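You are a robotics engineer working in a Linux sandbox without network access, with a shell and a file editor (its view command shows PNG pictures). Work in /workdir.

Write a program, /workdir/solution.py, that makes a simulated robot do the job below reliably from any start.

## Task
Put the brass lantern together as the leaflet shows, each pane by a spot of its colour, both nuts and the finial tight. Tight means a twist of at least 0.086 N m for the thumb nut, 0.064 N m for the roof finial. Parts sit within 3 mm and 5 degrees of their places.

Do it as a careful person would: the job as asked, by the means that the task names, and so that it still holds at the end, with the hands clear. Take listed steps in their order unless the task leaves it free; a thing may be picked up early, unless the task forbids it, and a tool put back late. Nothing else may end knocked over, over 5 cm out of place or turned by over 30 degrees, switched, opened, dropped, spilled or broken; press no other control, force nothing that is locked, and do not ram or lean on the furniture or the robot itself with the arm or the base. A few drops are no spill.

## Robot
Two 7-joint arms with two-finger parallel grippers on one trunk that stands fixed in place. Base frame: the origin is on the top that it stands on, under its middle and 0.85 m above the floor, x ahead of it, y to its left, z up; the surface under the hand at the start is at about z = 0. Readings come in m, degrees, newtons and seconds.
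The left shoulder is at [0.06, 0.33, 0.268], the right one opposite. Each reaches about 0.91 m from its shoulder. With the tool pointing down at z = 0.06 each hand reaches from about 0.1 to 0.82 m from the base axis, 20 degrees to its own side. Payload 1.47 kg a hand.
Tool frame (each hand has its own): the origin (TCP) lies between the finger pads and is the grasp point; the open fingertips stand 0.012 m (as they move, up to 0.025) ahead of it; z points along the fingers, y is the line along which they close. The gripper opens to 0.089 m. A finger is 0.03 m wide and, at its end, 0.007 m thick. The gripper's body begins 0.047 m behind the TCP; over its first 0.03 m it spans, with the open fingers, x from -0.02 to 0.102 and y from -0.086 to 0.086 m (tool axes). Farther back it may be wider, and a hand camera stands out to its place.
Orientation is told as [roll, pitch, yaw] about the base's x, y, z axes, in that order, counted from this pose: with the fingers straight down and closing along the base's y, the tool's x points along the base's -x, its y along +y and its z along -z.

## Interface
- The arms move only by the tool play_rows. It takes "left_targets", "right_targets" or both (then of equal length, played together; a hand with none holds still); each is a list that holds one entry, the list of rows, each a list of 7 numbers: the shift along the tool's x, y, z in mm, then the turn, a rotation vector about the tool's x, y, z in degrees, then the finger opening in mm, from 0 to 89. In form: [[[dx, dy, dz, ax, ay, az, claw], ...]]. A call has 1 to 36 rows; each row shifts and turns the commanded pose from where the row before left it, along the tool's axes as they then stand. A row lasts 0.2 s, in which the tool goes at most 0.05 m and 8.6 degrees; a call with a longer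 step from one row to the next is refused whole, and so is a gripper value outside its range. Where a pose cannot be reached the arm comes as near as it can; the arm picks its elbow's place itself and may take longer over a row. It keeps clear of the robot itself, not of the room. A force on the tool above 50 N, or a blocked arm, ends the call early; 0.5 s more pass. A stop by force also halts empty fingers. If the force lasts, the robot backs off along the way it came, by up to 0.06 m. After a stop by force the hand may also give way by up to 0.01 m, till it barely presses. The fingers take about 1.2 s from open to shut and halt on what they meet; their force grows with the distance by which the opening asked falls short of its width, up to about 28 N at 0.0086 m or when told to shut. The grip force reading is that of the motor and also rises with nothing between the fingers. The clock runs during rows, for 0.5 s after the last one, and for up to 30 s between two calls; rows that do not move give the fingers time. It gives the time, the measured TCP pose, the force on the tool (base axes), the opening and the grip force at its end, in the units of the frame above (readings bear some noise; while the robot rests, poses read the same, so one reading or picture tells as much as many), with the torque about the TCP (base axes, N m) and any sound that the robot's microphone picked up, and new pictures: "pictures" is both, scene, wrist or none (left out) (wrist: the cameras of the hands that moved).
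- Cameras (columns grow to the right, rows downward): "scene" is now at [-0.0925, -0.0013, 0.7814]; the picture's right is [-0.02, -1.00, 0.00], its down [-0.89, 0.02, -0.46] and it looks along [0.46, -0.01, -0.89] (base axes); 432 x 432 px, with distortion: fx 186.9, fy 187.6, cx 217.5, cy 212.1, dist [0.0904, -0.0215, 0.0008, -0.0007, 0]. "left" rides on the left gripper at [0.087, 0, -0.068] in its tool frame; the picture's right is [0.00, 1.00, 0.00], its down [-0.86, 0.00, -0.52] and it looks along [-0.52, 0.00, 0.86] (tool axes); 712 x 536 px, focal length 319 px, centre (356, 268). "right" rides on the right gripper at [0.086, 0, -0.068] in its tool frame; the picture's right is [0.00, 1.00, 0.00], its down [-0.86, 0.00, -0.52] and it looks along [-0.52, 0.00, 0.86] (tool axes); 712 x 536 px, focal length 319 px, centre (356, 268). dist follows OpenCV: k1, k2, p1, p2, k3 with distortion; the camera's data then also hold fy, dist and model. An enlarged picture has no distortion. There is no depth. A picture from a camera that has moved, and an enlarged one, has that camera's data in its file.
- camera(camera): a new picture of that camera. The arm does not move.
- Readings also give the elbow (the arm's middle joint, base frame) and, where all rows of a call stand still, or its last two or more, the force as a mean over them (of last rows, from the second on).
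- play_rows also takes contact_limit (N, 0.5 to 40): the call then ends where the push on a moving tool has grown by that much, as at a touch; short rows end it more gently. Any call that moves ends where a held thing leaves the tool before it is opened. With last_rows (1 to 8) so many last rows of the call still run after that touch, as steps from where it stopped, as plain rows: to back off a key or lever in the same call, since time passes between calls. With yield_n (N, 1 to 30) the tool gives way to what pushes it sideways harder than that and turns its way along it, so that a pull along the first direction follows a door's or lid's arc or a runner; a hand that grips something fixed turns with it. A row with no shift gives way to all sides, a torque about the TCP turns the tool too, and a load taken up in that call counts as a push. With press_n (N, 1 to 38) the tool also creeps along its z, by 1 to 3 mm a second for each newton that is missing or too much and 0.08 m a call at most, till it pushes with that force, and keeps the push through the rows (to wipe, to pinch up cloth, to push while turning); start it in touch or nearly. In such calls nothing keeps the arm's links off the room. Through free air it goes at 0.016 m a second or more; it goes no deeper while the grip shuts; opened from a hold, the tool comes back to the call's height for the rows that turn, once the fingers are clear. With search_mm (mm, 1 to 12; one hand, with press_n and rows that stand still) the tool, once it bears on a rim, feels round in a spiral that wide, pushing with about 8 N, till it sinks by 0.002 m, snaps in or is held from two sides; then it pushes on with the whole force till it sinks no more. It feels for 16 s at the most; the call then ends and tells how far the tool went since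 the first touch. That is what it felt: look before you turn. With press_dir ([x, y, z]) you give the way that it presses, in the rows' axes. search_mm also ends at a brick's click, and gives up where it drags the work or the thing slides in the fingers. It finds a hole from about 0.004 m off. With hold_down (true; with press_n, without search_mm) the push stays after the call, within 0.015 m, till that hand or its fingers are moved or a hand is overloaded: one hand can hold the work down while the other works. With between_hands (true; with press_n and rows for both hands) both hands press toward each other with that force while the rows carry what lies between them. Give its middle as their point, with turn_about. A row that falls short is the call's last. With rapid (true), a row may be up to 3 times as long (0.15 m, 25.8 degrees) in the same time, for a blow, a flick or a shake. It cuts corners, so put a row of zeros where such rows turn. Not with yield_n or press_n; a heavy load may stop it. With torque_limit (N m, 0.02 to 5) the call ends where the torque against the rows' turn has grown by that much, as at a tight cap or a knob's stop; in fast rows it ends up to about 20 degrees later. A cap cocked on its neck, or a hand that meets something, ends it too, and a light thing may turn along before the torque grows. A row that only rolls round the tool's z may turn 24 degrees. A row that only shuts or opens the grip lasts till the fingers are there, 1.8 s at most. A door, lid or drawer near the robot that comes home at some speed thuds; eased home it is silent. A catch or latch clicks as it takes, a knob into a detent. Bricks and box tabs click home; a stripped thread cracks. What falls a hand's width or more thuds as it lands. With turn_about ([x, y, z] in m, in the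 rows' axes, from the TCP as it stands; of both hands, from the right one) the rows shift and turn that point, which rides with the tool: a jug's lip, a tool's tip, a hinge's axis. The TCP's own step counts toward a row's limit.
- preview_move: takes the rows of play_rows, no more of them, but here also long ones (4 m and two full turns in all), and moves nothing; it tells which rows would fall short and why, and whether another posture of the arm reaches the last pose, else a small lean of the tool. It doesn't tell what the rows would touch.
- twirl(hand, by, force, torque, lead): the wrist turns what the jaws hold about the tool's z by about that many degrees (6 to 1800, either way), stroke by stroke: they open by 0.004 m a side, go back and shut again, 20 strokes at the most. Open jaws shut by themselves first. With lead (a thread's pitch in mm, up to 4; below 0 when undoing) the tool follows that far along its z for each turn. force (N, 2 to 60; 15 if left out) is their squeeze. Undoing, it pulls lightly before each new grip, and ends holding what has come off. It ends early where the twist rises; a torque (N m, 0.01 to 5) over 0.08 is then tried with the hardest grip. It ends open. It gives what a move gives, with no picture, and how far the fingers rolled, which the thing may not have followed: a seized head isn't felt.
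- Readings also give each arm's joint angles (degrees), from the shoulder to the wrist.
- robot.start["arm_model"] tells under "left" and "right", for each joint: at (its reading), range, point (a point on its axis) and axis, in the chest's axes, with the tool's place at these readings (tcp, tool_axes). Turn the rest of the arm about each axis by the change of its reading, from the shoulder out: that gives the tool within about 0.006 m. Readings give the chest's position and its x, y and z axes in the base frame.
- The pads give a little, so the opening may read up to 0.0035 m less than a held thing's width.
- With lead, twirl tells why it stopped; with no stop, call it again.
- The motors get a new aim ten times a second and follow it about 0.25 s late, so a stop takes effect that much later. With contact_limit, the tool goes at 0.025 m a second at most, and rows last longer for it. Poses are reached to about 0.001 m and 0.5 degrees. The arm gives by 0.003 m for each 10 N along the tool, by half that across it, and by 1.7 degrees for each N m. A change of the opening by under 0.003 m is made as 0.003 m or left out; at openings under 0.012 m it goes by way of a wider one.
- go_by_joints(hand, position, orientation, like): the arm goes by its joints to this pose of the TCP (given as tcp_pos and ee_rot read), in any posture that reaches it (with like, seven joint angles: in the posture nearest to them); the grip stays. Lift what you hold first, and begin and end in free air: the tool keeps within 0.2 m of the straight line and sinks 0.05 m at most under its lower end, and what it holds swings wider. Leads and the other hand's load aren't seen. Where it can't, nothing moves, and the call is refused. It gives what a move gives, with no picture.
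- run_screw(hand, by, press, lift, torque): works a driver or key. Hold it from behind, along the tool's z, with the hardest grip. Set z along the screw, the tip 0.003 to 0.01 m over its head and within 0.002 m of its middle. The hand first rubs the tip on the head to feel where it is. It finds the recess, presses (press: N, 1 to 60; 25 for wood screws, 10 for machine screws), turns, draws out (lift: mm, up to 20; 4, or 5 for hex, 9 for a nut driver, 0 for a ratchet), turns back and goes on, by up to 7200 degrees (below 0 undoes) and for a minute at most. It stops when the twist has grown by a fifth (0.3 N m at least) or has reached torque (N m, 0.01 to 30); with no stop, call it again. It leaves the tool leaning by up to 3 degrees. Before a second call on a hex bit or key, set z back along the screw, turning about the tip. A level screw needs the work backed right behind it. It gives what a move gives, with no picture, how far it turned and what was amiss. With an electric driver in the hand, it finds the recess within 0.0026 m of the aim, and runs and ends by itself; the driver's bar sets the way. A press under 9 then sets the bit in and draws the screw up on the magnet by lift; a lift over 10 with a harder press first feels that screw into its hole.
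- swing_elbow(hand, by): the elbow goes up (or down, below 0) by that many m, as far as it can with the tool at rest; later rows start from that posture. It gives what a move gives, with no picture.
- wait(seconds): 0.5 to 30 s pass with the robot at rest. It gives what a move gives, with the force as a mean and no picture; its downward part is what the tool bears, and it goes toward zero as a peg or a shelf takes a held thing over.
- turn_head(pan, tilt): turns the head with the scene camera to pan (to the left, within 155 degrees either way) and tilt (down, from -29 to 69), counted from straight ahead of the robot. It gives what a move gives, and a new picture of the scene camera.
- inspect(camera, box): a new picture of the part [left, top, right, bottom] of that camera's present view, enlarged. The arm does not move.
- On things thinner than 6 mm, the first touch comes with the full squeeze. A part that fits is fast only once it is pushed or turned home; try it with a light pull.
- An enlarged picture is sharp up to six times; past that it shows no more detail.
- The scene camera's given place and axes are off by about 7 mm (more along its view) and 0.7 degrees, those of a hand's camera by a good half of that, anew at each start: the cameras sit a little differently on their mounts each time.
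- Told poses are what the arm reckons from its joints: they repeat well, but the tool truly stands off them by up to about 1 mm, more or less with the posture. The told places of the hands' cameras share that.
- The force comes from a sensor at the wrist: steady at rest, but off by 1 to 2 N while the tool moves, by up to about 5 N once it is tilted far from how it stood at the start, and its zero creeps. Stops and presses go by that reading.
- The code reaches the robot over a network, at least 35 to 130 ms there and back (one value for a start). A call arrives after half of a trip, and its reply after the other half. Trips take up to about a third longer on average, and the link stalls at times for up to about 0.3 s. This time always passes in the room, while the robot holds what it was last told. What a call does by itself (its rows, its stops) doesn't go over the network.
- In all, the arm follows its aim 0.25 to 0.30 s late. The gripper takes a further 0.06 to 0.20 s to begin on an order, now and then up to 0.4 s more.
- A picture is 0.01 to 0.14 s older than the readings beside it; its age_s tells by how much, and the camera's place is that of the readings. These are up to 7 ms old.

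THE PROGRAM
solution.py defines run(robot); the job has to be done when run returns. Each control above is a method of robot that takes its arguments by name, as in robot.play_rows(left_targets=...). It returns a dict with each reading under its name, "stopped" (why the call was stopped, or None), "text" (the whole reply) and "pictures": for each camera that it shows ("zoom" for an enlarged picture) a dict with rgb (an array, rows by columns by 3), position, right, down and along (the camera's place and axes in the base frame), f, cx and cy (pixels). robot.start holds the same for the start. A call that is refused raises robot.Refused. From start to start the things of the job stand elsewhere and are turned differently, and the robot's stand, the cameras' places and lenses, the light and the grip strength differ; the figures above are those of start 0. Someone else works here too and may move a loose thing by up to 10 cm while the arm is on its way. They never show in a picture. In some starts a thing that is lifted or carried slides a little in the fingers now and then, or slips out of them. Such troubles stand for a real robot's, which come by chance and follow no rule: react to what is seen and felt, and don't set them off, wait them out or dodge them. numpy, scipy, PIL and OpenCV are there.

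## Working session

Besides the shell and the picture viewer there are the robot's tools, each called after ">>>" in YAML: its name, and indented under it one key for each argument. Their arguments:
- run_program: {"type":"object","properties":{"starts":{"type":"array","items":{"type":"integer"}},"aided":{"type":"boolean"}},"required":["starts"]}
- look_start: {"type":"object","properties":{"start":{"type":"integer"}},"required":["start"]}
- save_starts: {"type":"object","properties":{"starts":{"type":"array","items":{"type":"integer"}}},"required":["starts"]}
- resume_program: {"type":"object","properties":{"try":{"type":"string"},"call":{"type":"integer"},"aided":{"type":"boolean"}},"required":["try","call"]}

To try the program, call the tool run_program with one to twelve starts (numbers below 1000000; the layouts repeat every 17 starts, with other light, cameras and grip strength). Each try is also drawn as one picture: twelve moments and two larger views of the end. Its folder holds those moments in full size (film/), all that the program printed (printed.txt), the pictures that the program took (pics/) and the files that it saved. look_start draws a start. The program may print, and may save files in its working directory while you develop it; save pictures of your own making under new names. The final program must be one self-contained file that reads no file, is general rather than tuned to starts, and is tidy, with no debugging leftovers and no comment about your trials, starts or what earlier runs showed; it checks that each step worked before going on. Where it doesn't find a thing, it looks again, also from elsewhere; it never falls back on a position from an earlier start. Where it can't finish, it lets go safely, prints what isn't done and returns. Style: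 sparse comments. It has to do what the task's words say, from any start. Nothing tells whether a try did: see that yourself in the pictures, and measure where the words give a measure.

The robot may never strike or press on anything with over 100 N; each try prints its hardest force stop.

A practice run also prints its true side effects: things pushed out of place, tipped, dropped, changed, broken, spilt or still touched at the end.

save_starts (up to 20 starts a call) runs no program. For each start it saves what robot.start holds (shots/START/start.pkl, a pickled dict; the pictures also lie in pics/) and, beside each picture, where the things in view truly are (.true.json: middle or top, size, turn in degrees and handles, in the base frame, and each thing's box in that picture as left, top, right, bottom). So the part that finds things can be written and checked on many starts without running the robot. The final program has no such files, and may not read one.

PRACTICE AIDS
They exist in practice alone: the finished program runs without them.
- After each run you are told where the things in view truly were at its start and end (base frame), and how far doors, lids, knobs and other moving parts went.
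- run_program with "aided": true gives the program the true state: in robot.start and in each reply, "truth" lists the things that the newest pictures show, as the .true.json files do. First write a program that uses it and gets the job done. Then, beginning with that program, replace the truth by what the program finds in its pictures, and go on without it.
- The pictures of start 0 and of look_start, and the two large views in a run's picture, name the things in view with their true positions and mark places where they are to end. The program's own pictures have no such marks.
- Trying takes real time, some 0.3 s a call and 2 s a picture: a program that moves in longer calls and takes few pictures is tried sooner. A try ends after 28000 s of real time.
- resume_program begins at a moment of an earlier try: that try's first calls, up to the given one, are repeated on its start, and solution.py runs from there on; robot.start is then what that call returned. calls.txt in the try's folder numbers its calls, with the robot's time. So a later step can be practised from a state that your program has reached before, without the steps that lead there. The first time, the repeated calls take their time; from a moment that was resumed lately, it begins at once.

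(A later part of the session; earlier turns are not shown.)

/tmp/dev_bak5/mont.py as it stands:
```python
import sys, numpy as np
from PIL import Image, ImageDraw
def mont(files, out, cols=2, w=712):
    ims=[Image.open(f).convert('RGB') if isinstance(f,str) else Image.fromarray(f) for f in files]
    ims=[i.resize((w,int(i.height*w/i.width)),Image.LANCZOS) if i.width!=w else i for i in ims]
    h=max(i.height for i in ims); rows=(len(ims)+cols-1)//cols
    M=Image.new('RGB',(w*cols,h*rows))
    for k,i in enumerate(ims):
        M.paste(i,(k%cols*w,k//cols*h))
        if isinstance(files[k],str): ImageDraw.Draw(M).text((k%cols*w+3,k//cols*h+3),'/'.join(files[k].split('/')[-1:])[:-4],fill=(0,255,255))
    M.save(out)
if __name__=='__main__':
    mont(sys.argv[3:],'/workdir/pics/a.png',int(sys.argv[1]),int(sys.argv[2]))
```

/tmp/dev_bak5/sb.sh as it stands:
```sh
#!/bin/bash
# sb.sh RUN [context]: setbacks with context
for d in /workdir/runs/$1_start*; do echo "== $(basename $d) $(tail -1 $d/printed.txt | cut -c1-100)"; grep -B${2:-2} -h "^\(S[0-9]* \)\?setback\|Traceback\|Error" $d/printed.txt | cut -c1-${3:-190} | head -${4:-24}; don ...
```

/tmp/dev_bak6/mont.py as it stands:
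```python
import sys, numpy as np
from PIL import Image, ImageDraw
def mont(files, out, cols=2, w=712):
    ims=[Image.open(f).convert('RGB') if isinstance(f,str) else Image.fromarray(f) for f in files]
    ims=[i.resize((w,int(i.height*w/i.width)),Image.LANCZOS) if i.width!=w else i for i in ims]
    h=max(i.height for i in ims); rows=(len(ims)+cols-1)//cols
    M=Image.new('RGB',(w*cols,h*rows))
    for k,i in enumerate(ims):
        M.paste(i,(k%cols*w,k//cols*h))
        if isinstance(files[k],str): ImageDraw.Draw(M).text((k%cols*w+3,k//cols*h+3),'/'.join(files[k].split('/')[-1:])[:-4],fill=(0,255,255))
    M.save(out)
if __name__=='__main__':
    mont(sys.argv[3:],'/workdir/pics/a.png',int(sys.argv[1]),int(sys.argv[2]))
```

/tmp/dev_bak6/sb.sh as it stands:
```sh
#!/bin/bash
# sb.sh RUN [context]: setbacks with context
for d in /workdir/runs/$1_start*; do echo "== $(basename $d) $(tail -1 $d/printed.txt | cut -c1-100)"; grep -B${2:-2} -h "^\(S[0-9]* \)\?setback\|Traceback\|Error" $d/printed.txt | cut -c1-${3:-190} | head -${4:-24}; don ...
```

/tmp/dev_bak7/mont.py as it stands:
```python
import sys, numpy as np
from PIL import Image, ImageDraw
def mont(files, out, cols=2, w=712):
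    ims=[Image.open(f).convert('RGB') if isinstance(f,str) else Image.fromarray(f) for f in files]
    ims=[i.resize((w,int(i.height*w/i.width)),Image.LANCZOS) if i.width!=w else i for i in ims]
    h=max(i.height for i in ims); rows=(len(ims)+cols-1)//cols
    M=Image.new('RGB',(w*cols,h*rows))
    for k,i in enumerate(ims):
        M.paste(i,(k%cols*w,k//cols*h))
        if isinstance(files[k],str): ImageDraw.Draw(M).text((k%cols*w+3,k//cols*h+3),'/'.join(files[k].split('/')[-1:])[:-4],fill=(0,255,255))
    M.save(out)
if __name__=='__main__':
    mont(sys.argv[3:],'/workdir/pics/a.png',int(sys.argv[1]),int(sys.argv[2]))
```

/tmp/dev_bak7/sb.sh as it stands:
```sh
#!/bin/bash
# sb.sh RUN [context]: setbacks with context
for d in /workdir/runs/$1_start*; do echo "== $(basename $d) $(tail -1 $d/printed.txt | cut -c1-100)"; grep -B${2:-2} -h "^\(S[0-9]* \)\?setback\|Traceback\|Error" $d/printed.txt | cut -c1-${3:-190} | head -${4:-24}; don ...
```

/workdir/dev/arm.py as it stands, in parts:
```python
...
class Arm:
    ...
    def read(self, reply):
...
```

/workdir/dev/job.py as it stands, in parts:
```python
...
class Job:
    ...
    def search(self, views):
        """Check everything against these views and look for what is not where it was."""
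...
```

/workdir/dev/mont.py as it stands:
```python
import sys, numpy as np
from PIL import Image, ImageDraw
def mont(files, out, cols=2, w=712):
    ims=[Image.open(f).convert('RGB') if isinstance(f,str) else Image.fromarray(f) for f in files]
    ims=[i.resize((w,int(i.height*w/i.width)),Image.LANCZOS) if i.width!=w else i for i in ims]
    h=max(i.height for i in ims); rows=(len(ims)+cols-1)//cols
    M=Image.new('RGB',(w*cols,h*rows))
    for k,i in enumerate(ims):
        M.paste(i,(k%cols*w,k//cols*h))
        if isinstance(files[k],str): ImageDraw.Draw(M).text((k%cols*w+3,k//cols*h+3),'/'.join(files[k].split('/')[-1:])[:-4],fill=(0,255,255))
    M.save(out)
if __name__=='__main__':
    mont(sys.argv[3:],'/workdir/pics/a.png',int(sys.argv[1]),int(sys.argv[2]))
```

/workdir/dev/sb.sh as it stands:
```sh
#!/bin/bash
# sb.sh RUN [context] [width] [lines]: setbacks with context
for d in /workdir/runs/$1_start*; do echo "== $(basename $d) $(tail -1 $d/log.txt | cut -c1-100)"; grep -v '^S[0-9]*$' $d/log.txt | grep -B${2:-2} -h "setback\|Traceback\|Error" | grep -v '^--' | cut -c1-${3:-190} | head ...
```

>>> run_program:
  starts: [19,24,25,27,28,29,30,31]

```text
start 19: the program ran to its end; ended at 2198 s after 869 calls; force stops 0; side effects: none; picture: runs/032_start19/film.png
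truly, at the start (base frame, m): lantern base middle [0.292, 0.015, 0.075], turned -90.0 degrees; candle cup middle [0.212, 0.14, 0.024], turned -90.0 degrees; short candle middle [0.325, 0.379, 0.037], turned -147.0 degrees; lantern column middle [0.207, 0.345, 0.05], turned -90.0 degrees; lantern column middle [0.207, 0.3, 0.05], turned -90.0 degrees; lantern column middle [0.207, 0.255, 0.05], turned -90.0 degrees; lantern column middle [0.257, 0.345, 0.05], turned -90.0 degrees; lantern column middle [0.257, 0.3, 0.05], turned -90.0 degrees; lantern column middle [0.257, 0.255, 0.05], turned -90.0 degrees; slotted crown middle [0.332, 0.19, 0.024], turned -90.0 degrees; red pane middle [0.198, -0.195, 0.059], turned -90.0 degrees; green pane middle [0.238, -0.12, 0.059], turned -90.0 degrees; blue pane middle [0.278, -0.195, 0.059], turned -90.0 degrees; red pane middle [0.278, -0.12, 0.059], turned -90.0 degrees; green pane middle [0.238, -0.195, 0.059], turned -90.0 degrees; blue pane middle [0.198, -0.12, 0.059], turned -90.0 degrees
truly, at the end (base frame, m): lantern base middle [0.292, 0.015, 0.075], turned -90.0 degrees; short candle middle [0.292, 0.014, 0.057], turned -84.0 degrees; slotted crown middle [0.292, 0.015, 0.107], turned -90.0 degrees; red pane middle [0.236, 0.015, 0.075], turned -90.0 degrees; lantern roof middle [0.292, 0.016, 0.148], turned -90.0 degrees; thumb nut middle [0.291, -0.051, 0.138], turned -19.0 degrees; thumb nut middle [0.292, 0.081, 0.138], turned 87.0 degrees; roof finial middle [0.292, 0.016, 0.198], turned -114.0 degrees
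73 setback: the cup is not where it was
670 setback: the arm fell short
714 setback: the arm fell short
757 setback: the arm fell short
869 the lantern is together

start 24: the program ran to its end; ended at 2019 s after 790 calls; force stops 0; side effects: none; picture: runs/032_start24/film.png
truly, at the start (base frame, m): lantern base middle [0.406, 0.01, 0.075], turned -90.0 degrees; candle cup middle [0.271, -0.025, 0.024], turned -130.0 degrees; short candle middle [0.31, 0.311, 0.037], turned 43.0 degrees; lantern column middle [0.202, 0.35, 0.05], turned -90.0 degrees; lantern column middle [0.203, 0.305, 0.05], turned -90.0 degrees; lantern column middle [0.203, 0.26, 0.05], turned -90.0 degrees; lantern column middle [0.252, 0.35, 0.05], turned -90.0 degrees; lantern column middle [0.253, 0.305, 0.05], turned -90.0 degrees; lantern column middle [0.253, 0.26, 0.05], turned -90.0 degrees; slotted crown middle [0.328, 0.195, 0.024], turned -90.0 degrees; red pane middle [0.195, -0.19, 0.059], turned -90.0 degrees; green pane middle [0.235, -0.115, 0.059], turned -90.0 degrees; blue pane middle [0.275, -0.19, 0.059], turned -90.0 degrees; red pane middle [0.275, -0.115, 0.059], turned -90.0 degrees; green pane middle [0.235, -0.19, 0.059], turned -90.0 degrees; blue pane middle [0.195, -0.115, 0.059], turned -90.0 degrees
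truly, at the end (base frame, m): lantern base middle [0.288, 0.009, 0.075], turned -89.0 degrees; short candle middle [0.288, 0.008, 0.057], turned 120.0 degrees; lantern column middle [0.229, 0.041, 0.065], turned -121.0 degrees; lantern column middle [0.231, -0.026, 0.065], turned 11.0 degrees; slotted crown middle [0.289, 0.01, 0.107], turned -88.0 degrees; red pane middle [0.231, 0.008, 0.075], turned 91.0 degrees; lantern roof middle [0.289, 0.01, 0.148], turned 92.0 degrees; thumb nut middle [0.289, -0.057, 0.138], turned -164.0 degrees; thumb nut middle [0.286, 0.075, 0.138], turned -60.0 degrees; roof finial middle [0.289, 0.01, 0.198], turned 126.0 degrees
556 setback: the place is out of reach
790 the lantern is together

start 25: the program ran to its end; ended at 1931 s after 741 calls; force stops 0; side effects: none; picture: runs/032_start25/film.png
truly, at the start (base frame, m): lantern base middle [0.374, 0.007, 0.075], turned 170.0 degrees; candle cup middle [0.212, 0.14, 0.024], turned -90.0 degrees; short candle middle [0.336, 0.371, 0.037], turned -80.0 degrees; lantern column middle [0.207, 0.345, 0.05], turned -90.0 degrees; lantern column middle [0.207, 0.3, 0.05], turned -90.0 degrees; lantern column middle [0.207, 0.255, 0.05], turned -90.0 degrees; lantern column middle [0.257, 0.345, 0.05], turned -90.0 degrees; lantern column middle [0.257, 0.3, 0.05], turned -90.0 degrees; lantern column middle [0.257, 0.255, 0.05], turned -90.0 degrees; slotted crown middle [0.332, 0.19, 0.024], turned -90.0 degrees; red pane middle [0.198, -0.195, 0.059], turned -90.0 degrees; green pane middle [0.238, -0.12, 0.059], turned -90.0 degrees; blue pane middle [0.278, -0.195, 0.059], turned -90.0 degrees; red pane middle [0.278, -0.12, 0.059], turned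 -90.0 degrees; green pane middle [0.238, -0.195, 0.059], turned -90.0 degrees; blue pane middle [0.198, -0.12, 0.059], turned -90.0 degrees
truly, at the end (base frame, m): lantern base middle [0.29, 0.007, 0.075], turned 170.0 degrees; candle cup middle [0.289, 0.008, 0.04], turned -2.0 degrees; short candle middle [0.289, 0.007, 0.057], turned -45.0 degrees; lantern column middle [0.355, -0.005, 0.065], turned 131.0 degrees; lantern column middle [0.267, 0.068, 0.065], turned 160.0 degrees; lantern column middle [0.313, -0.055, 0.065], turned -129.0 degrees; lantern column middle [0.333, 0.058, 0.065], turned -179.0 degrees; lantern column middle [0.225, 0.018, 0.065], turned -95.0 degrees; lantern column middle [0.248, -0.043, 0.065], turned -121.0 degrees; slotted crown middle [0.291, 0.007, 0.107], turned -70.0 degrees; green pane middle [0.247, 0.043, 0.075], turned -130.0 degrees; blue pane middle [0.344, 0.026, 0.075], turned -70.0 degrees; red pane middle [0.28, -0.049, 0.075], turned -10.0 degrees; blue pane middle [0.237, -0.013, 0.075], turned -70.0 degrees; lantern roof middle [0.291, 0.007, 0.148], turned 169.0 degrees; thumb nut middle [0.225, 0.019, 0.138], turned 118.0 degrees
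279 setback: the lantern is not where it was
741 the lantern is together

start 27: the program ran to its end; ended at 1485 s after 810 calls; force stops 0; side effects: none; picture: runs/032_start27/film.png
truly, at the start (base frame, m): lantern base middle [0.233, 0.006, 0.075], turned -14.0 degrees; candle cup middle [0.212, 0.14, 0.024], turned -90.0 degrees; short candle middle [0.212, 0.2, 0.037], turned -90.0 degrees; lantern column middle [0.207, 0.345, 0.05], turned -90.0 degrees; lantern column middle [0.207, 0.3, 0.05], turned -90.0 degrees; lantern column middle [0.207, 0.255, 0.05], turned -90.0 degrees; lantern column middle [0.257, 0.345, 0.05], turned -90.0 degrees; lantern column middle [0.257, 0.3, 0.05], turned -90.0 degrees; lantern column middle [0.257, 0.255, 0.05], turned -90.0 degrees; slotted crown middle [0.332, 0.19, 0.024], turned -90.0 degrees; red pane middle [0.198, -0.195, 0.059], turned -90.0 degrees; green pane middle [0.238, -0.12, 0.059], turned -90.0 degrees; blue pane middle [0.278, -0.195, 0.059], turned -90.0 degrees; red pane middle [0.278, -0.12, 0.059], turned -90.0 degrees; green pane middle [0.238, -0.195, 0.059], turned -90.0 degrees; blue pane middle [0.198, -0.12, 0.059], turned -90.0 degrees
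truly, at the end (base frame, m): lantern base middle [0.293, 0.006, 0.075], turned -14.0 degrees; candle cup middle [0.292, 0.005, 0.04], turned -54.0 degrees; short candle middle [0.291, 0.005, 0.057], turned 172.0 degrees; lantern column middle [0.357, -0.01, 0.066], turned 130.0 degrees; lantern column middle [0.339, 0.053, 0.066], turned -156.0 degrees; lantern column middle [0.229, 0.022, 0.066], turned -127.0 degrees; lantern column middle [0.275, 0.07, 0.066], turned -179.0 degrees; lantern column middle [0.246, -0.042, 0.066], turned -1.0 degrees; lantern column middle [0.31, -0.058, 0.066], turned 34.0 degrees; slotted crown middle [0.329, 0.194, 0.024], turned -89.0 degrees; red pane middle [0.197, -0.195, 0.059], turned -90.0 degrees; green pane middle [0.237, -0.12, 0.059], turned -90.0 degrees; blue pane middle [0.277, -0.195, 0.059], turned -90.0 degrees; red pane middle [0.277, -0.12, 0.059], turned -90.0 degrees; green pane middle [0.237, -0.195, 0.059], turned -90.0 degrees; blue pane middle [0.197, -0.12, 0.059], turned -90.0 degrees
306 setback: the lantern is not where it was
361 setback: the lantern is not where it was
414 setback: the lantern is not where it was
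467 setback: the lantern is not where it was
519 setback: the lantern is not where it was
574 setback: the lantern is not where it was
628 setback: the lantern is not where it was
684 setback: the lantern is not where it was
740 setback: the lantern is not where it was
795 setback: the lantern is not where it was
810 not done: crown, red pane, green pane, blue pane, blue pane, green pane, red pane, roof, nut, nut, finial

start 28: the program ran to its end; ended at 1288 s after 684 calls; force stops 0; side effects: none; picture: runs/032_start28/film.png
truly, at the start (base frame, m): lantern base middle [0.428, -0.003, 0.073], turned -111.0 degrees; candle cup middle [0.263, 0.058, 0.024], turned -9.0 degrees; short candle middle [0.32, 0.363, 0.037], turned -19.0 degrees; lantern column middle [0.207, 0.345, 0.05], turned -90.0 degrees; lantern column middle [0.207, 0.3, 0.05], turned -90.0 degrees; lantern column middle [0.207, 0.255, 0.05], turned -90.0 degrees; lantern column middle [0.257, 0.345, 0.05], turned -90.0 degrees; lantern column middle [0.257, 0.3, 0.05], turned -90.0 degrees; lantern column middle [0.257, 0.255, 0.05], turned -90.0 degrees; slotted crown middle [0.332, 0.19, 0.024], turned -90.0 degrees; red pane middle [0.198, -0.195, 0.059], turned -90.0 degrees; green pane middle [0.238, -0.12, 0.059], turned -90.0 degrees; blue pane middle [0.278, -0.195, 0.059], turned -90.0 degrees; red pane middle [0.278, -0.12, 0.059], turned -90.0 degrees; green pane middle [0.238, -0.195, 0.059], turned -90.0 degrees; blue pane middle [0.198, -0.12, 0.059], turned -90.0 degrees
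truly, at the end (base frame, m): lantern base middle [0.301, -0.015, 0.075], turned 122.0 degrees; candle cup middle [0.301, -0.014, 0.04], turned -8.0 degrees; short candle middle [0.302, -0.014, 0.057], turned 168.0 degrees; lantern column middle [0.208, 0.345, 0.05], turned -90.0 degrees; lantern column middle [0.27, -0.073, 0.066], turned -140.0 degrees; lantern column middle [0.332, 0.043, 0.066], turned -155.0 degrees; lantern column middle [0.367, -0.013, 0.066], turned 79.0 degrees; lantern column middle [0.265, 0.041, 0.066], turned -4.0 degrees; lantern column middle [0.235, -0.018, 0.066], turned 40.0 degrees; slotted crown middle [0.332, 0.19, 0.024], turned -90.0 degrees; red pane middle [0.197, -0.195, 0.059], turned -90.0 degrees; green pane middle [0.237, -0.12, 0.059], turned -90.0 degrees; blue pane middle [0.277, -0.195, 0.059], turned -90.0 degrees; red pane middle [0.275, -0.12, 0.059], turned -90.0 degrees; green pane middle [0.237, -0.195, 0.059], turned -90.0 degrees; blue pane middle [0.197, -0.12, 0.059], turned -90.0 degrees
117 setback: the arm fell short
118 setback: the arm fell short
134 setback: the arm fell short
135 setback: the part slipped out of the fingers
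183 setback: the part slipped out of the fingers
213 setback: there is no way to take the base
241 setback: there is no way to take the base
369 setback: the lantern is not where it was
499 setback: the column does not go in
670 setback: something is in the way
684 not done: column, crown, red pane, green pane, blue pane, blue pane, green pane, red pane, roof, nut, nut, fin

start 29: the program ran to its end; ended at 2108 s after 806 calls; force stops 0; side effects: none; picture: runs/032_start29/film.png
truly, at the start (base frame, m): lantern base middle [0.404, -0.09, 0.075], turned -172.0 degrees; candle cup middle [0.23, -0.131, 0.024], turned -44.0 degrees; short candle middle [0.316, 0.213, 0.037], turned 175.0 degrees; lantern column middle [0.207, 0.245, 0.05], turned -90.0 degrees; lantern column middle [0.207, 0.2, 0.05], turned -90.0 degrees; lantern column middle [0.207, 0.155, 0.05], turned -90.0 degrees; lantern column middle [0.257, 0.245, 0.05], turned -90.0 degrees; lantern column middle [0.257, 0.2, 0.05], turned -90.0 degrees; lantern column middle [0.257, 0.155, 0.05], turned -90.0 degrees; slotted crown middle [0.332, 0.09, 0.024], turned -90.0 degrees; red pane middle [0.198, -0.295, 0.059], turned -90.0 degrees; green pane middle [0.238, -0.22, 0.059], turned -90.0 degrees; blue pane middle [0.278, -0.295, 0.059], turned -90.0 degrees; red pane middle [0.278, -0.22, 0.059], turned -90.0 degrees; green pane middle [0.238, -0.295, 0.059], turned -90.0 degrees; blue pane middle [0.198, -0.22, 0.059], turned -90.0 degrees
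truly, at the end (base frame, m): lantern base middle [0.291, -0.089, 0.075], turned -171.0 degrees; short candle middle [0.29, -0.089, 0.057], turned 152.0 degrees; lantern column middle [0.226, -0.098, 0.065], turned 4.0 degrees; lantern column middle [0.267, -0.151, 0.065], turned 16.0 degrees; lantern column middle [0.357, -0.079, 0.065], turned 174.0 degrees; lantern column middle [0.25, -0.038, 0.065], turned 84.0 degrees; lantern column middle [0.315, -0.028, 0.065], turned 41.0 degrees; slotted crown middle [0.291, -0.089, 0.107], turned 129.0 degrees; red pane middle [0.283, -0.032, 0.075], turned 8.0 degrees; green pane middle [0.237, -0.069, 0.075], turned -111.0 degrees; blue pane middle [0.247, -0.125, 0.075], turned -52.0 degrees; lantern roof middle [0.291, -0.089, 0.148], turned 9.0 degrees; thumb nut middle [0.356, -0.079, 0.138], turned 9.0 degrees; thumb nut middle [0.226, -0.099, 0.138], turned -87.0 degrees; roof finial middle [0.291, -0.089, 0.198], turned 66.0 degrees
261 setback: the column is nowhere to be seen
532 setback: the hand met something above the nut
806 the lantern is together

start 30: the program ran to its end; ended at 2250 s after 902 calls; force stops 0; side effects: none; picture: runs/032_start30/film.png
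truly, at the start (base frame, m): lantern base middle [0.229, -0.11, 0.075], turned -2.0 degrees; candle cup middle [0.407, -0.124, 0.024], turned -78.0 degrees; short candle middle [0.306, 0.321, 0.011], turned -180.0 degrees; lantern column middle [0.207, 0.245, 0.05], turned -90.0 degrees; lantern column middle [0.207, 0.2, 0.05], turned -90.0 degrees; lantern column middle [0.207, 0.155, 0.05], turned -90.0 degrees; lantern column middle [0.257, 0.245, 0.05], turned -90.0 degrees; lantern column middle [0.257, 0.2, 0.05], turned -90.0 degrees; lantern column middle [0.257, 0.155, 0.05], turned -90.0 degrees; slotted crown middle [0.332, 0.09, 0.024], turned -90.0 degrees; red pane middle [0.198, -0.295, 0.059], turned -90.0 degrees; green pane middle [0.238, -0.22, 0.059], turned -90.0 degrees; blue pane middle [0.278, -0.295, 0.059], turned -90.0 degrees; red pane middle [0.278, -0.22, 0.059], turned -90.0 degrees; green pane middle [0.238, -0.295, 0.059], turned -90.0 degrees; blue pane middle [0.198, -0.22, 0.059], turned -90.0 degrees
truly, at the end (base frame, m): lantern base middle [0.292, -0.096, 0.075], turned -1.0 degrees; candle cup middle [0.292, -0.096, 0.04], turned -74.0 degrees; lantern column middle [0.227, -0.095, 0.065], turned 24.0 degrees; lantern column middle [0.261, -0.038, 0.065], turned -52.0 degrees; slotted crown middle [0.293, -0.096, 0.107], turned 179.0 degrees; green pane middle [0.244, -0.067, 0.075], turned -121.0 degrees; blue pane middle [0.243, -0.123, 0.075], turned -61.0 degrees; lantern roof middle [0.293, -0.097, 0.148], turned 179.0 degrees; thumb nut middle [0.358, -0.096, 0.138], turned 155.0 degrees; thumb nut middle [0.226, -0.095, 0.138], turned 73.0 degrees; roof finial middle [0.293, -0.097, 0.198], turned 141.0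 degrees
353 setback: the part slipped out of the fingers
463 setback: the part slipped out of the fingers
773 setback: the part slipped out of the fingers
902 the lantern is together

start 31: the program ran to its end; ended at 1899 s after 756 calls; force stops 0; side effects: none; picture: runs/032_start31/film.png
truly, at the start (base frame, m): lantern base middle [0.292, -0.085, 0.075], turned -90.0 degrees; candle cup middle [0.19, 0.037, 0.024], turned 122.0 degrees; short candle middle [0.361, 0.211, 0.037], turned 22.0 degrees; lantern column middle [0.207, 0.245, 0.05], turned -90.0 degrees; lantern column middle [0.207, 0.2, 0.05], turned -90.0 degrees; lantern column middle [0.207, 0.155, 0.05], turned -90.0 degrees; lantern column middle [0.257, 0.245, 0.05], turned -90.0 degrees; lantern column middle [0.257, 0.2, 0.05], turned -90.0 degrees; lantern column middle [0.257, 0.155, 0.05], turned -90.0 degrees; slotted crown middle [0.332, 0.09, 0.024], turned -90.0 degrees; red pane middle [0.198, -0.295, 0.059], turned -90.0 degrees; green pane middle [0.238, -0.22, 0.059], turned -90.0 degrees; blue pane middle [0.278, -0.295, 0.059], turned -90.0 degrees; red pane middle [0.278, -0.22, 0.059], turned -90.0 degrees; green pane middle [0.238, -0.295, 0.059], turned -90.0 degrees; blue pane middle [0.198, -0.22, 0.059], turned -90.0 degrees
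truly, at the end (base frame, m): lantern base middle [0.29, -0.085, 0.075], turned -87.0 degrees; lantern column middle [0.287, -0.019, 0.065], turned 26.0 degrees; lantern column middle [0.235, -0.121, 0.065], turned 40.0 degrees; lantern column middle [0.231, -0.055, 0.065], turned -4.0 degrees; slotted crown middle [0.29, -0.085, 0.107], turned -148.0 degrees; blue pane middle [0.26, -0.037, 0.075], turned 32.0 degrees; red pane middle [0.233, -0.087, 0.075], turned -87.0 degrees; lantern roof middle [0.29, -0.087, 0.148], turned -88.0 degrees; thumb nut middle [0.287, -0.019, 0.138], turned 170.0 degrees; thumb nut middle [0.293, -0.151, 0.138], turned 54.0 degrees; roof finial middle [0.29, -0.087, 0.198], turned -94.0 degrees
441 setback: the blue pane does not go in
756 the lantern is together
```

```bash
cd /workdir/dev; for s in 19 24 25 29 30 31; do bash sb.sh 032 2 170 14 | sed -n "/start$s/,/^== /p" | head -n -1; done 2>/dev/null | head -70
```

```text
== 032_start19 869 the lantern is together
60/103 plan seat cup right -96.64 -150.3 cost 2.634 tilt 0.0001146 
73/148 sight cup [0.2140 0.1454 0.0248] d [0.0032 0.0059 0.0004] tilt 176.9 0.1692 0.5187 #1
73 setback: the cup is not where it was
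668/1617 sight finial [0.1186 -0.2450 0.0143] d [0.0003 0.0005 0.0006] tilt 89.67 0.6317 0.9311 #86
670/1621 short [row 8 (row 8: the arm would meet the robot's body; short by 0.004 m and 0.0 degrees)] [42.7 -20.7 -3.0 172.7 7.9 59.6 -148.7] [0.1273 -0.2371 0.0459] 
670 setback: the arm fell short
712/1716 sight finial [0.1189 -0.2453 0.0143] d [0.0001 0.0002 0.0003] tilt 90.2 0.7046 0.8398 #89
714/1720 short [row 10 (row 10: the arm would meet the robot's body; short by 0.004 m and 0.0 degrees)] [37.3 -19.8 2.9 173.0 9.6 58.2 29.5] [0.1301 -0.2392 0.0410] 
714 setback: the arm fell short
755/1805 sight finial [0.1192 -0.2450 0.0144] d [0.0001 0.0002 0.0000] tilt 89.83 0.647 0.9323 #92
757/1808 short [row 8 (row 8: the arm would meet the robot's body; short by 0.003 m and 0.0 degrees)] [42.5 -20.4 -2.9 172.7 7.8 59.3 -148.5] [0.1280 -0.2378 0.0446] 
757 setback: the arm fell short
== 032_start24 790 the lantern is together
552/1058 sight nut [0.3730 -0.1249 0.0225] d [-0.0004 0.0002 0.0004] tilt 87.16 0.7299 0.7445 #68
555/1064 grip nut 0.0204 [-0.6 0.0 -0.6 -0.1 -0.2 0.2] 
556 setback: the place is out of reach
== 032_start25 741 the lantern is together
277/554 hold crown [-0.1 -0.3 0.8 0.2 -0.1 -0.0] 0.5608 0.0207 #29
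279/555 lantern base [0.2897 0.0081 0.0122] d [0.4 0.3 -0.1 -0.0 -0.0 -0.1] 0.2933 #30
279 setback: the lantern is not where it was
== 032_start29 806 the lantern is together
257/505 lowered [-11.7 -0.9 -42.5] 44.11 [0.9000 -0.5000 -0.5000] 
259/510 lowered [1.2 -0.2 -0.6] 0.2113 [-0.1000 0.0000 0.7000] 
261 setback: the column is nowhere to be seen
523/1009 plan move nut right None [0.2509 0.3813 -0.8897] [0.2165 0.0377 0.0223] [0.5000 0.8660 0.0000] 26.06 
530/1042 sight nut [0.4281 -0.2453 0.0102] d [0.0002 -0.0002 -0.0002] tilt 87.12 0.7847 0.804 #68
532 setback: the hand met something above the nut
== 032_start30 902 the lantern is together
353/687   stop go_by_joints stopped (left hand): the held thing left the tool; the commanded pose is now the measured one 
353/687   sound thud 
353 setback: the part slipped out of the fingers
462/880 grip blue pane 0.0043 [-0.1 0.3 -0.5 -0.1 -0.0 0.0] 
463/882   stop play_rows stopped in row 3 (right hand): the held thing left the tool; the commanded pose is now the measured one 
463 setback: the part slipped out of the fingers
773/1700   stop play_rows stopped in row 6 (left hand): the held thing left the tool; the commanded pose is now the measured one 
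773/1700   sound thud 
773 setback: the part slipped out of the fingers
== 032_start31 756 the lantern is together
437/798 lowered [-0.8 1.2 -23.7] 23.76 [-4.0 -2.2 0.7] 
439/800 lowered [-0.4 0.9 -23.3] 23.36 [-3.7 -2.2 1.8] 
```

```bash
cd /workdir/runs; grep -v "^S" 032_start27/log.txt | grep -B4 -m2 setback | cut -c1-170; echo; grep -v "^S" 032_start28/log.txt | cut -c1-190 | sed -n 1,48p
```

```text
294/613 sight crown [0.3315 0.1898 0.0246] d [0.0007 -0.0019 -0.0001] tilt 0.06431 0.5959 0.8729 #32
297/618 grip crown 0.0208 [0.2 0.1 0.8 -0.2 -0.0 0.2] 
304/626 hold crown [0.6 0.0 -0.7 0.2 -0.2 0.1] 0.4846 0.0208 #33
306/628 lantern base [0.2926 0.0051 0.0127] d [0.8 -2.1 0.4 0.0 0.0 0.1] 0.3477 #34
306 setback: the lantern is not where it was
--
350/704 sight crown [0.3319 0.1907 0.0249] d [0.0004 0.0010 0.0002] tilt 0.09534 0.6063 0.8659 #36
353/710 grip crown 0.0208 [-0.3 0.2 -1.4 -0.2 -0.1 -0.1] 
359/716 hold crown [0.1 -0.1 1.5 0.1 0.0 0.0] 0.4883 0.0208 #37
361/718 lantern base [0.2928 0.0050 0.0124] d [1.0 -2.2 0.0 -0.1 -0.1 0.1] 0.3447 #38
361 setback: the lantern is not where it was

48/87 calib right [3.9 -1.1 -1.8 0.0 0.1 -0.0] [0.4192 -0.0032 0.0110] [0.71 0.68 0.68 0.67] 1.116 
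71/131 calib left [-3.1 3.5 2.1 0.3 0.2 0.2] [0.4202 -0.0014 0.0108] [0.65 0.63 0.64 0.62] 0.8649 
71/131 search [('finial', ([0.126, -0.234, 0.015], 90, -47)) ('nut', ([0.357, -0.179, 0.024], 88, 169)) ('nut', ([0.444, -0.112, 0.01], 86, -130))] 
71/131 board [0.2918 0.0172] [0.1188 0.3662] [blue red green blue red green] 
71/131 plan move cup right None [-0.0228 -0.0149 -0.9996] [0.2030 0.1310 0.0120] [0.0 0.0 1.0] 2.974 
85/190 sight cup [0.2627 0.0573 0.0242] d [0.0006 -0.0016 0.0018] tilt 0.8511 0.8165 0.9697 #1
88/196 grip cup 0.0339 [0.7 -0.3 -0.7 0.1 0.1 0.0] 
93/209 hold cup [-1.1 0.2 0.7 -0.1 -0.1 0.1] 0.7389 0.0339 #2
95/213 lowered [-0.1409 -0.5238 -0.2814] 0.2818 [0.2000 0.5000 0.9000] 
97/216 plan base right [0.2918 0.0086 0.0120] 
102/231 sight base [0.4280 -0.0029 0.0734] d [-0.0006 -0.0014 0.0003] tilt 7.834 0.7154 0.7437 #3
105/236 grip base 0.0061 [0.7 -0.2 0.0 0.0 -0.1 0.1] 
108/241 hold base [0.9 0.3 10.5 1.3 -0.2 7.3] 0.09883 0.0061 #4
110/245 lowered [0.5 0.1 -22.1] 22.05 [1.8 -0.8 -3.3] 
112/247 lowered [0.3 0.3 -22.6] 22.55 [2.1 -0.1 -3.2] 
114/249 lowered [0.4 0.4 -22.8] 22.75 [0.1 -0.5 -1.8] 
116/250 hold base [0.1 0.4 8.4 1.4 -0.3 -7.6] 0.09272 0.0061 #5
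117/252 short [] [52.3 -19.0 1.6 147.7 0.8 50.3 -105.7] [0.2661 -0.0467 0.1631] 
117 setback: the arm fell short
118/256 short [] [43.5 4.9 -9.3 123.8 5.9 59.5 -127.8] [0.4095 -0.0729 0.1478] 
118 setback: the arm fell short
120/257 hold base [0.2 0.5 -1.0 1.5 -0.7 7.9] 0.0827 0.0061 #6
122/260 lowered [0.7 -0.1 -19.5] 19.37 [2.1 0.4 -3.5] 
124/262 lowered [0.5 -0.0 -20.4] 20.27 [3.1 0.6 -4.0] 
126/264 lowered [0.7 0.2 -21.3] 21.17 [4.8 0.9 -6.4] 
128/266 lowered [0.3 0.5 -22.1] 21.87 [3.9 0.9 -5.5] 
130/268 lowered [0.8 0.2 -22.5] 22.37 [5.2 1.0 -6.8] 
133/270 hold base [-0.5 -0.1 10.2 -0.2 0.5 -6.8] 0.09898 0.0061 #7
134/272 short [] [42.9 3.6 -8.0 122.8 6.8 60.3 -128.2] [0.4093 -0.0621 0.1629] 
134 setback: the arm fell short
135/274   stop play_rows stopped in row 1 (right hand): the held thing left the tool; the commanded pose is now the measured one 
135 setback: the part slipped out of the fingers
166/326 lantern moved [0.4137 -0.0417 0.0099] -5.08 
166/326 search [('nut', ([0.456, -0.132, 0.01], 86, -173))] 
166/326 plan base right [0.2918 0.0083 0.0120] 
171/341 sight base [0.4223 -0.0425 0.0738] d [-0.0004 -0.0005 0.0017] tilt 8.331 0.6773 0.7594 #8
174/347 grip base 0.0061 [-0.2 -0.2 -0.4 -0.3 -0.1 -0.2] 
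177/352 hold base [-0.1 0.0 0.4 0.5 -0.8 7.1] 0.07904 0.0061 #9
179/355 lowered [0.3 0.5 -22.9] 22.85 [3.0 0.5 -4.3] 
181/357 lowered [0.2 0.6 -23.7] 23.65 [2.6 0.4 -4.0] 
183 setback: the part slipped out of the fingers
213/410 lantern moved [0.3141 -0.0339 0.0176] 15.98 
213/410 search [] 
213 setback: there is no way to take the base
241/465 search [] 
241 setback: there is no way to take the base
269/520 search [] 
269/520 plan seat cup right 150 -40.4 cost 2.296 tilt 0.0001146 
```

```bash
cd /workdir/runs; python ../dev/mont.py 3 600 032_start27/o034.jpg 032_start25/o030.jpg 032_start19/o001.jpg 032_start28/o003.jpg 032_start28/o004.jpg 032_start28/o005.jpg; grep -v "^S" 032_start31/log.txt | grep -B48 -m1 setback | grep -v marks | cut -c1-150 | head -24;  grep -v "^S" 032_start28/log.txt | cut -c1-150 | grep -B8 "not go in\|in the way"
```

```text
325/630 grip green pane 0.0044 [0.4 0.5 0.8 -0.1 0.1 0.2] 
332/642 hold green pane [-0.6 1.0 -1.0 0.6 -0.1 0.1] 0.3933 0.0044 #41
334/643 lantern crown [0.2942 -0.0839 0.1036] d [0.2 -0.2 -0.1 0.0 0.0 0.1] 0.557 #42
336/652 lowered [0.7570 0.4904 -0.9078] 1.088 [0.0 0.0 1.1] 
342/659 sight green pane [0.2379 -0.2945 0.0585] d [-0.0015 0.0009 0.0000] tilt 0.2842 0.6685 0.8927 #43
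344/664 sight green pane [0.2380 -0.2948 0.0586] d [0.0001 -0.0003 0.0001] tilt 0.2715 0.6798 0.7671 #44
344/664 plan seat green pane right 90.34 -29.71 cost 8.659 tilt 16 
348/671 sight green pane [0.2380 -0.2948 0.0585] d [0.0000 0.0000 -0.0001] tilt 0.224 0.5876 0.7491 #45
351/676 grip green pane 0.0044 [0.1 0.7 0.0 -0.2 0.0 0.0] 
356/686 hold green pane [-1.2 0.3 0.0 0.4 0.6 0.0] 0.4308 0.0044 #46
358/688 lantern crown [0.2931 -0.0848 0.1035] d [-0.5 -1.3 -0.1 0.0 -0.1 -0.3] 0.6179 #47
360/697 lowered [-1.0 0.1 -0.7] 0.3825 [-0.5 -0.1 1.1] 
366/704 sight blue pane [0.1976 -0.2194 0.0586] d [-0.0010 0.0008 0.0000] tilt 0.1302 0.6361 0.8583 #48
368/708 sight blue pane [0.1980 -0.2195 0.0586] d [0.0004 -0.0001 0.0000] tilt 0.1724 0.6864 0.8787 #49
368/708 plan seat blue pane right 90.28 -150 cost 8.129 tilt 10 
372/716 sight blue pane [0.1977 -0.2194 0.0586] d [-0.0003 0.0001 0.0001] tilt 0.01366 0.6199 0.872 #50
375/722 grip blue pane 0.0044 [-0.2 -0.0 0.4 -0.2 0.2 0.0] 
380/730 hold blue pane [-1.1 1.0 1.5 0.7 -1.5 -0.5] 0.4708 0.0044 #51
382/732 lantern crown [0.2933 -0.0849 0.1037] d [0.3 0.1 0.3 0.0 -0.0 0.1] 0.6294 #52
384/735 lowered [17.1 0.9 -77.9] 79.74 [-0.1000 0.1000 0.9000] 
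389/740 hold blue pane [-1.2 1.2 1.1 1.0 -1.7 -1.2] 0.5091 0.0044 #53
391/742 lantern crown [0.2933 -0.0845 0.1039] d [-0.2 0.3 0.2 -0.0 -0.0 0.0] 0.6631 #54
393/745 lowered [17.1 0.9 -78.1] 79.97 [0.3000 -0.4000 0.5000] 
398/750 hold blue pane [-5.8 0.9 6.6 0.6 5.4 -1.9] 0.5561 0.0044 #55
481/892 lowered [-10.6 5.9 -65.5] 66.55 [0.5000 -0.1000 0.0000] 
486/898 hold column [1.2 -0.2 -0.0 0.1 -3.8 -0.4] 0.8125 0.0136 #35
488/899 lantern base [0.3006 -0.0173 0.0122] d [0.0 -0.1 -1.4 0.0 -0.1 -0.1] 0.4688 #36
490/904 lowered [-9.8 6.8 -66.9] 67.94 [1.1 -0.4 -2.7] 
492/906 lowered [-9.9 6.4 -66.7] 67.74 [0.8 -1.0 -1.4] 
494/908 lowered [-9.5 5.8 -65.3] 66.24 [0.7 -1.1 -1.7] 
496/910 lowered [-9.6 5.3 -65.0] 65.94 [0.6 -1.0 -1.5] 
498/912 lowered [-9.5 5.1 -64.2] 65.14 [0.5 -0.4 -1.7] 
499 setback: the column does not go in
--
639/1201 sight column [0.2066 0.3016 0.0494] d [-0.0007 -0.0008 -0.0004] tilt 0.1324 0.7591 0.8337 #50
642/1206 grip column 0.0136 [0.7 0.0 -0.3 -0.1 -0.2 0.2] 
648/1213 hold column [-1.2 -0.3 -0.0 -0.3 -0.2 -0.0] 0.6806 0.0136 #51
650/1215 lantern base [0.3015 -0.0140 0.0118] d [-0.0 -0.6 0.1 -0.0 -0.1 -0.3] 0.4532 #52
653/1226 lowered [-0.1993 -0.4233 -0.1921] 0.2597 [0.5 -3.4 0.3] 
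655/1229 plan seat column left -174.8 76.95 cost 6.057 tilt 25 
661/1245 sight column [0.2066 0.3465 0.0494] d [-0.0009 -0.0010 -0.0002] tilt 0.2955 0.7543 0.8492 #53
664/1250 grip column 0.0148 [0.2 0.0 -0.8 0.1 0.1 0.2] 
670 setback: something is in the way
```

View /workdir/pics/a.png

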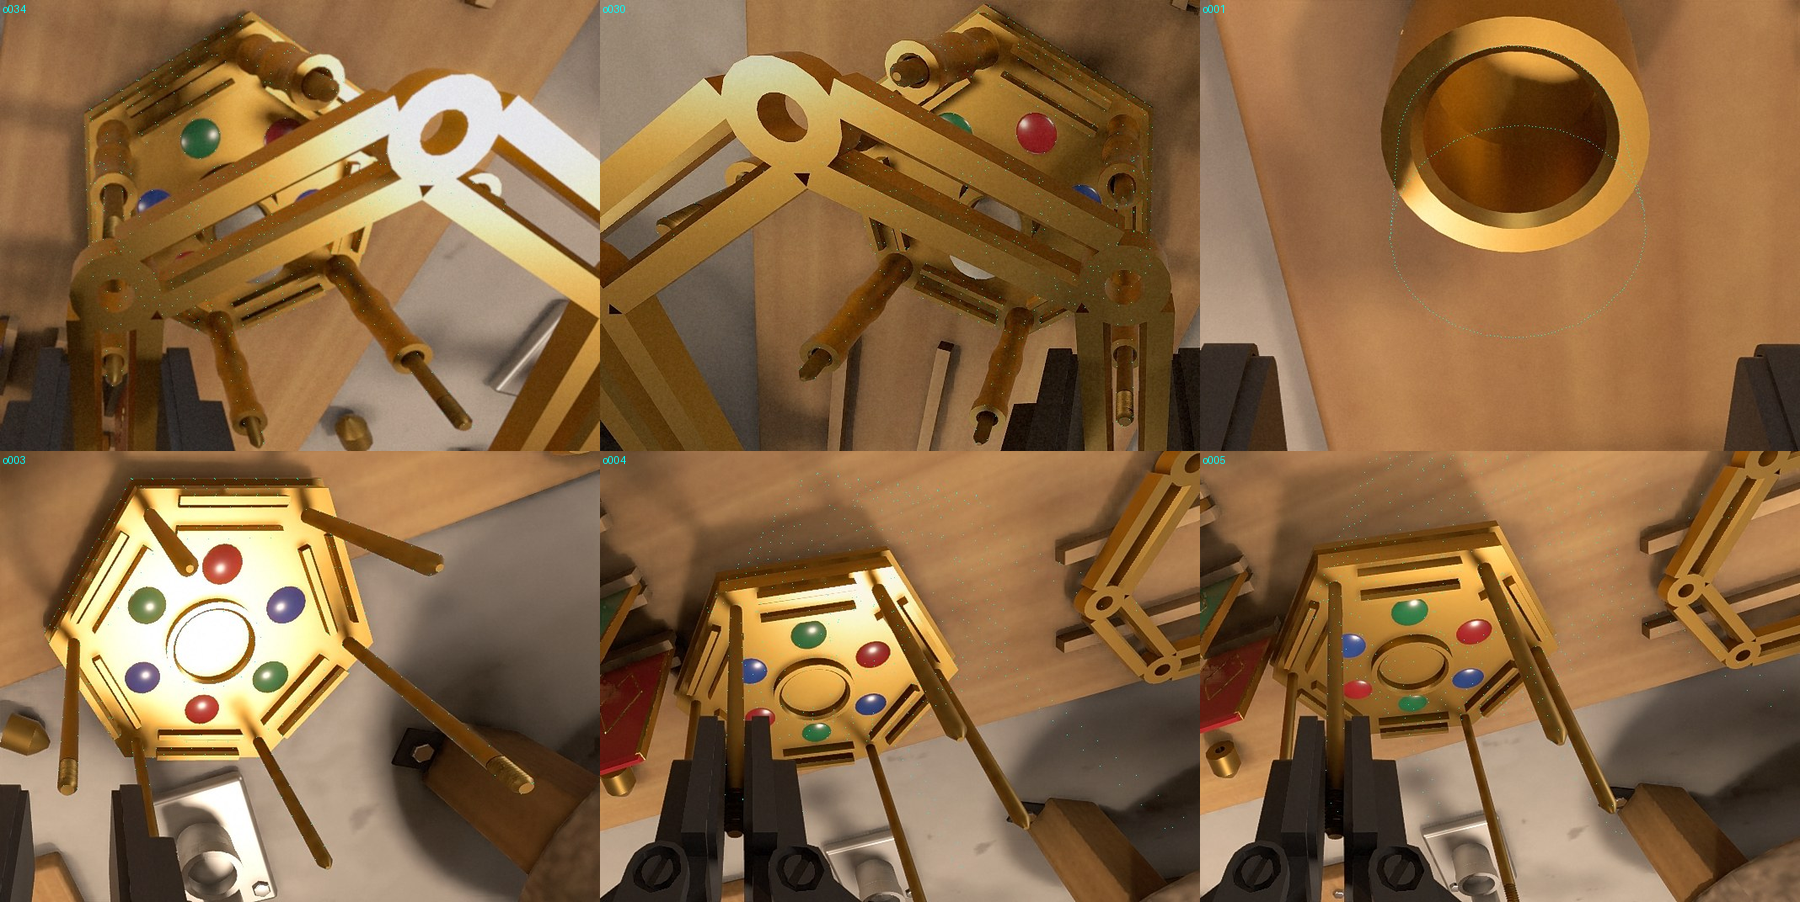

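```bash
cd /workdir/runs; grep -h "hold base" 032_start*/log.txt 030_start*/printed.txt | grep -v "0\.0[0-9]* 0.0061\|0.09" | cut -c1-90 | head; python - <<'EOF'
import re,glob,numpy as np
np.set_printoptions(precision=2,suppress=True,linewidth=200)
for f in sorted(glob.glob('/workdir/runs/032_start*/log.txt')):
    L=open(f).read().splitlines(); out=[]; g=None
    for l in L:
        m=re.search(r'grip \w+ pane [\d.]+ \[(.*?)\]',l)
        if m: g=np.array(m.group(1).split(),float)
        m=re.search(r'hold \w+ pane \[(.*?)\].*(#\d+)',l)
        if m and g is not None:
            h=np.array(m.group(1).split(),float)+g*[1,0,1,0,1,0]; out.append('%.1f,%.1f,%.1f°'%(h[0],h[2],h[4])); g=None
    print(f[14:25],' | '.join(out))
EOF
python ../dev/mont.py 3 600 032_start31/o051.jpg 032_start31/o052.jpg 032_start31/o046.jpg
```

```text
109/216 hold base [-0.6 0.4 0.3 1.7 -0.0 -2.1] 0.6575 0.0065 #4
72/150 hold base [0.3 0.5 9.3 -0.5 -1.1 -5.0] 0.2838 0.0065 #2
93/222 hold base [0.1 0.9 0.2 1.7 -0.0 -0.4] 0.6751 0.0063 #6
100/200 hold base [0.5 -1.4 0.5 -1.9 -0.0 1.0] 0.6941 0.0064 #4
67/132 hold base [0.3 -0.0 0.3 -1.8 0.1 -0.0] 0.5781 0.0065 #2
66/133 hold base [0.0 1.0 0.1 1.6 -0.3 -0.4] 0.701 0.0064 #2
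102/212 hold base [0.1 -0.9 0.5 -1.7 0.1 0.4] 0.5927 0.0064 #6
032_start19 -0.7,0.1,0.4° | -0.8,-0.2,0.5° | -0.6,-0.3,0.3° | -0.4,-0.7,0.1° | -1.3,0.0,0.2° | 0.3,-0.5,1.1°
032_start24 0.0,-0.4,0.4° | -2.3,-0.6,0.8° | 1.0,-1.2,0.3° | 0.6,0.0,0.5° | -1.1,-0.4,0.2° | -0.5,-0.6,0.5°
032_start25 -0.4,-0.9,0.5° | -1.5,-0.3,-0.1° | -1.2,-0.1,0.4° | -0.8,-0.5,0.5° | -1.0,0.8,0.5° | 2.8,-4.4,-1.0°
032_start27 
032_start28 
032_start29 0.5,-0.2,0.4° | -0.9,-0.1,0.3° | -0.4,0.8,0.4° | -1.0,0.0,0.7° | -0.5,-0.2,0.3° | -0.6,0.7,0.2°
032_start30 -1.7,-0.6,0.4° | -1.0,0.4,1.1° | -2.8,0.0,1.2° | -0.9,0.0,0.2° | -1.7,0.0,0.8° | 1.0,-0.6,0.0° | 2.5,5.6,-4.3° | -2.4,0.3,0.3°
032_start31 -0.3,0.3,0.7° | -1.0,-0.6,0.6° | -0.2,-0.2,0.0° | -1.1,0.0,0.6° | -1.3,1.9,-1.3° | -2.3,0.5,0.4° | -0.4,-0.9,0.8°
```

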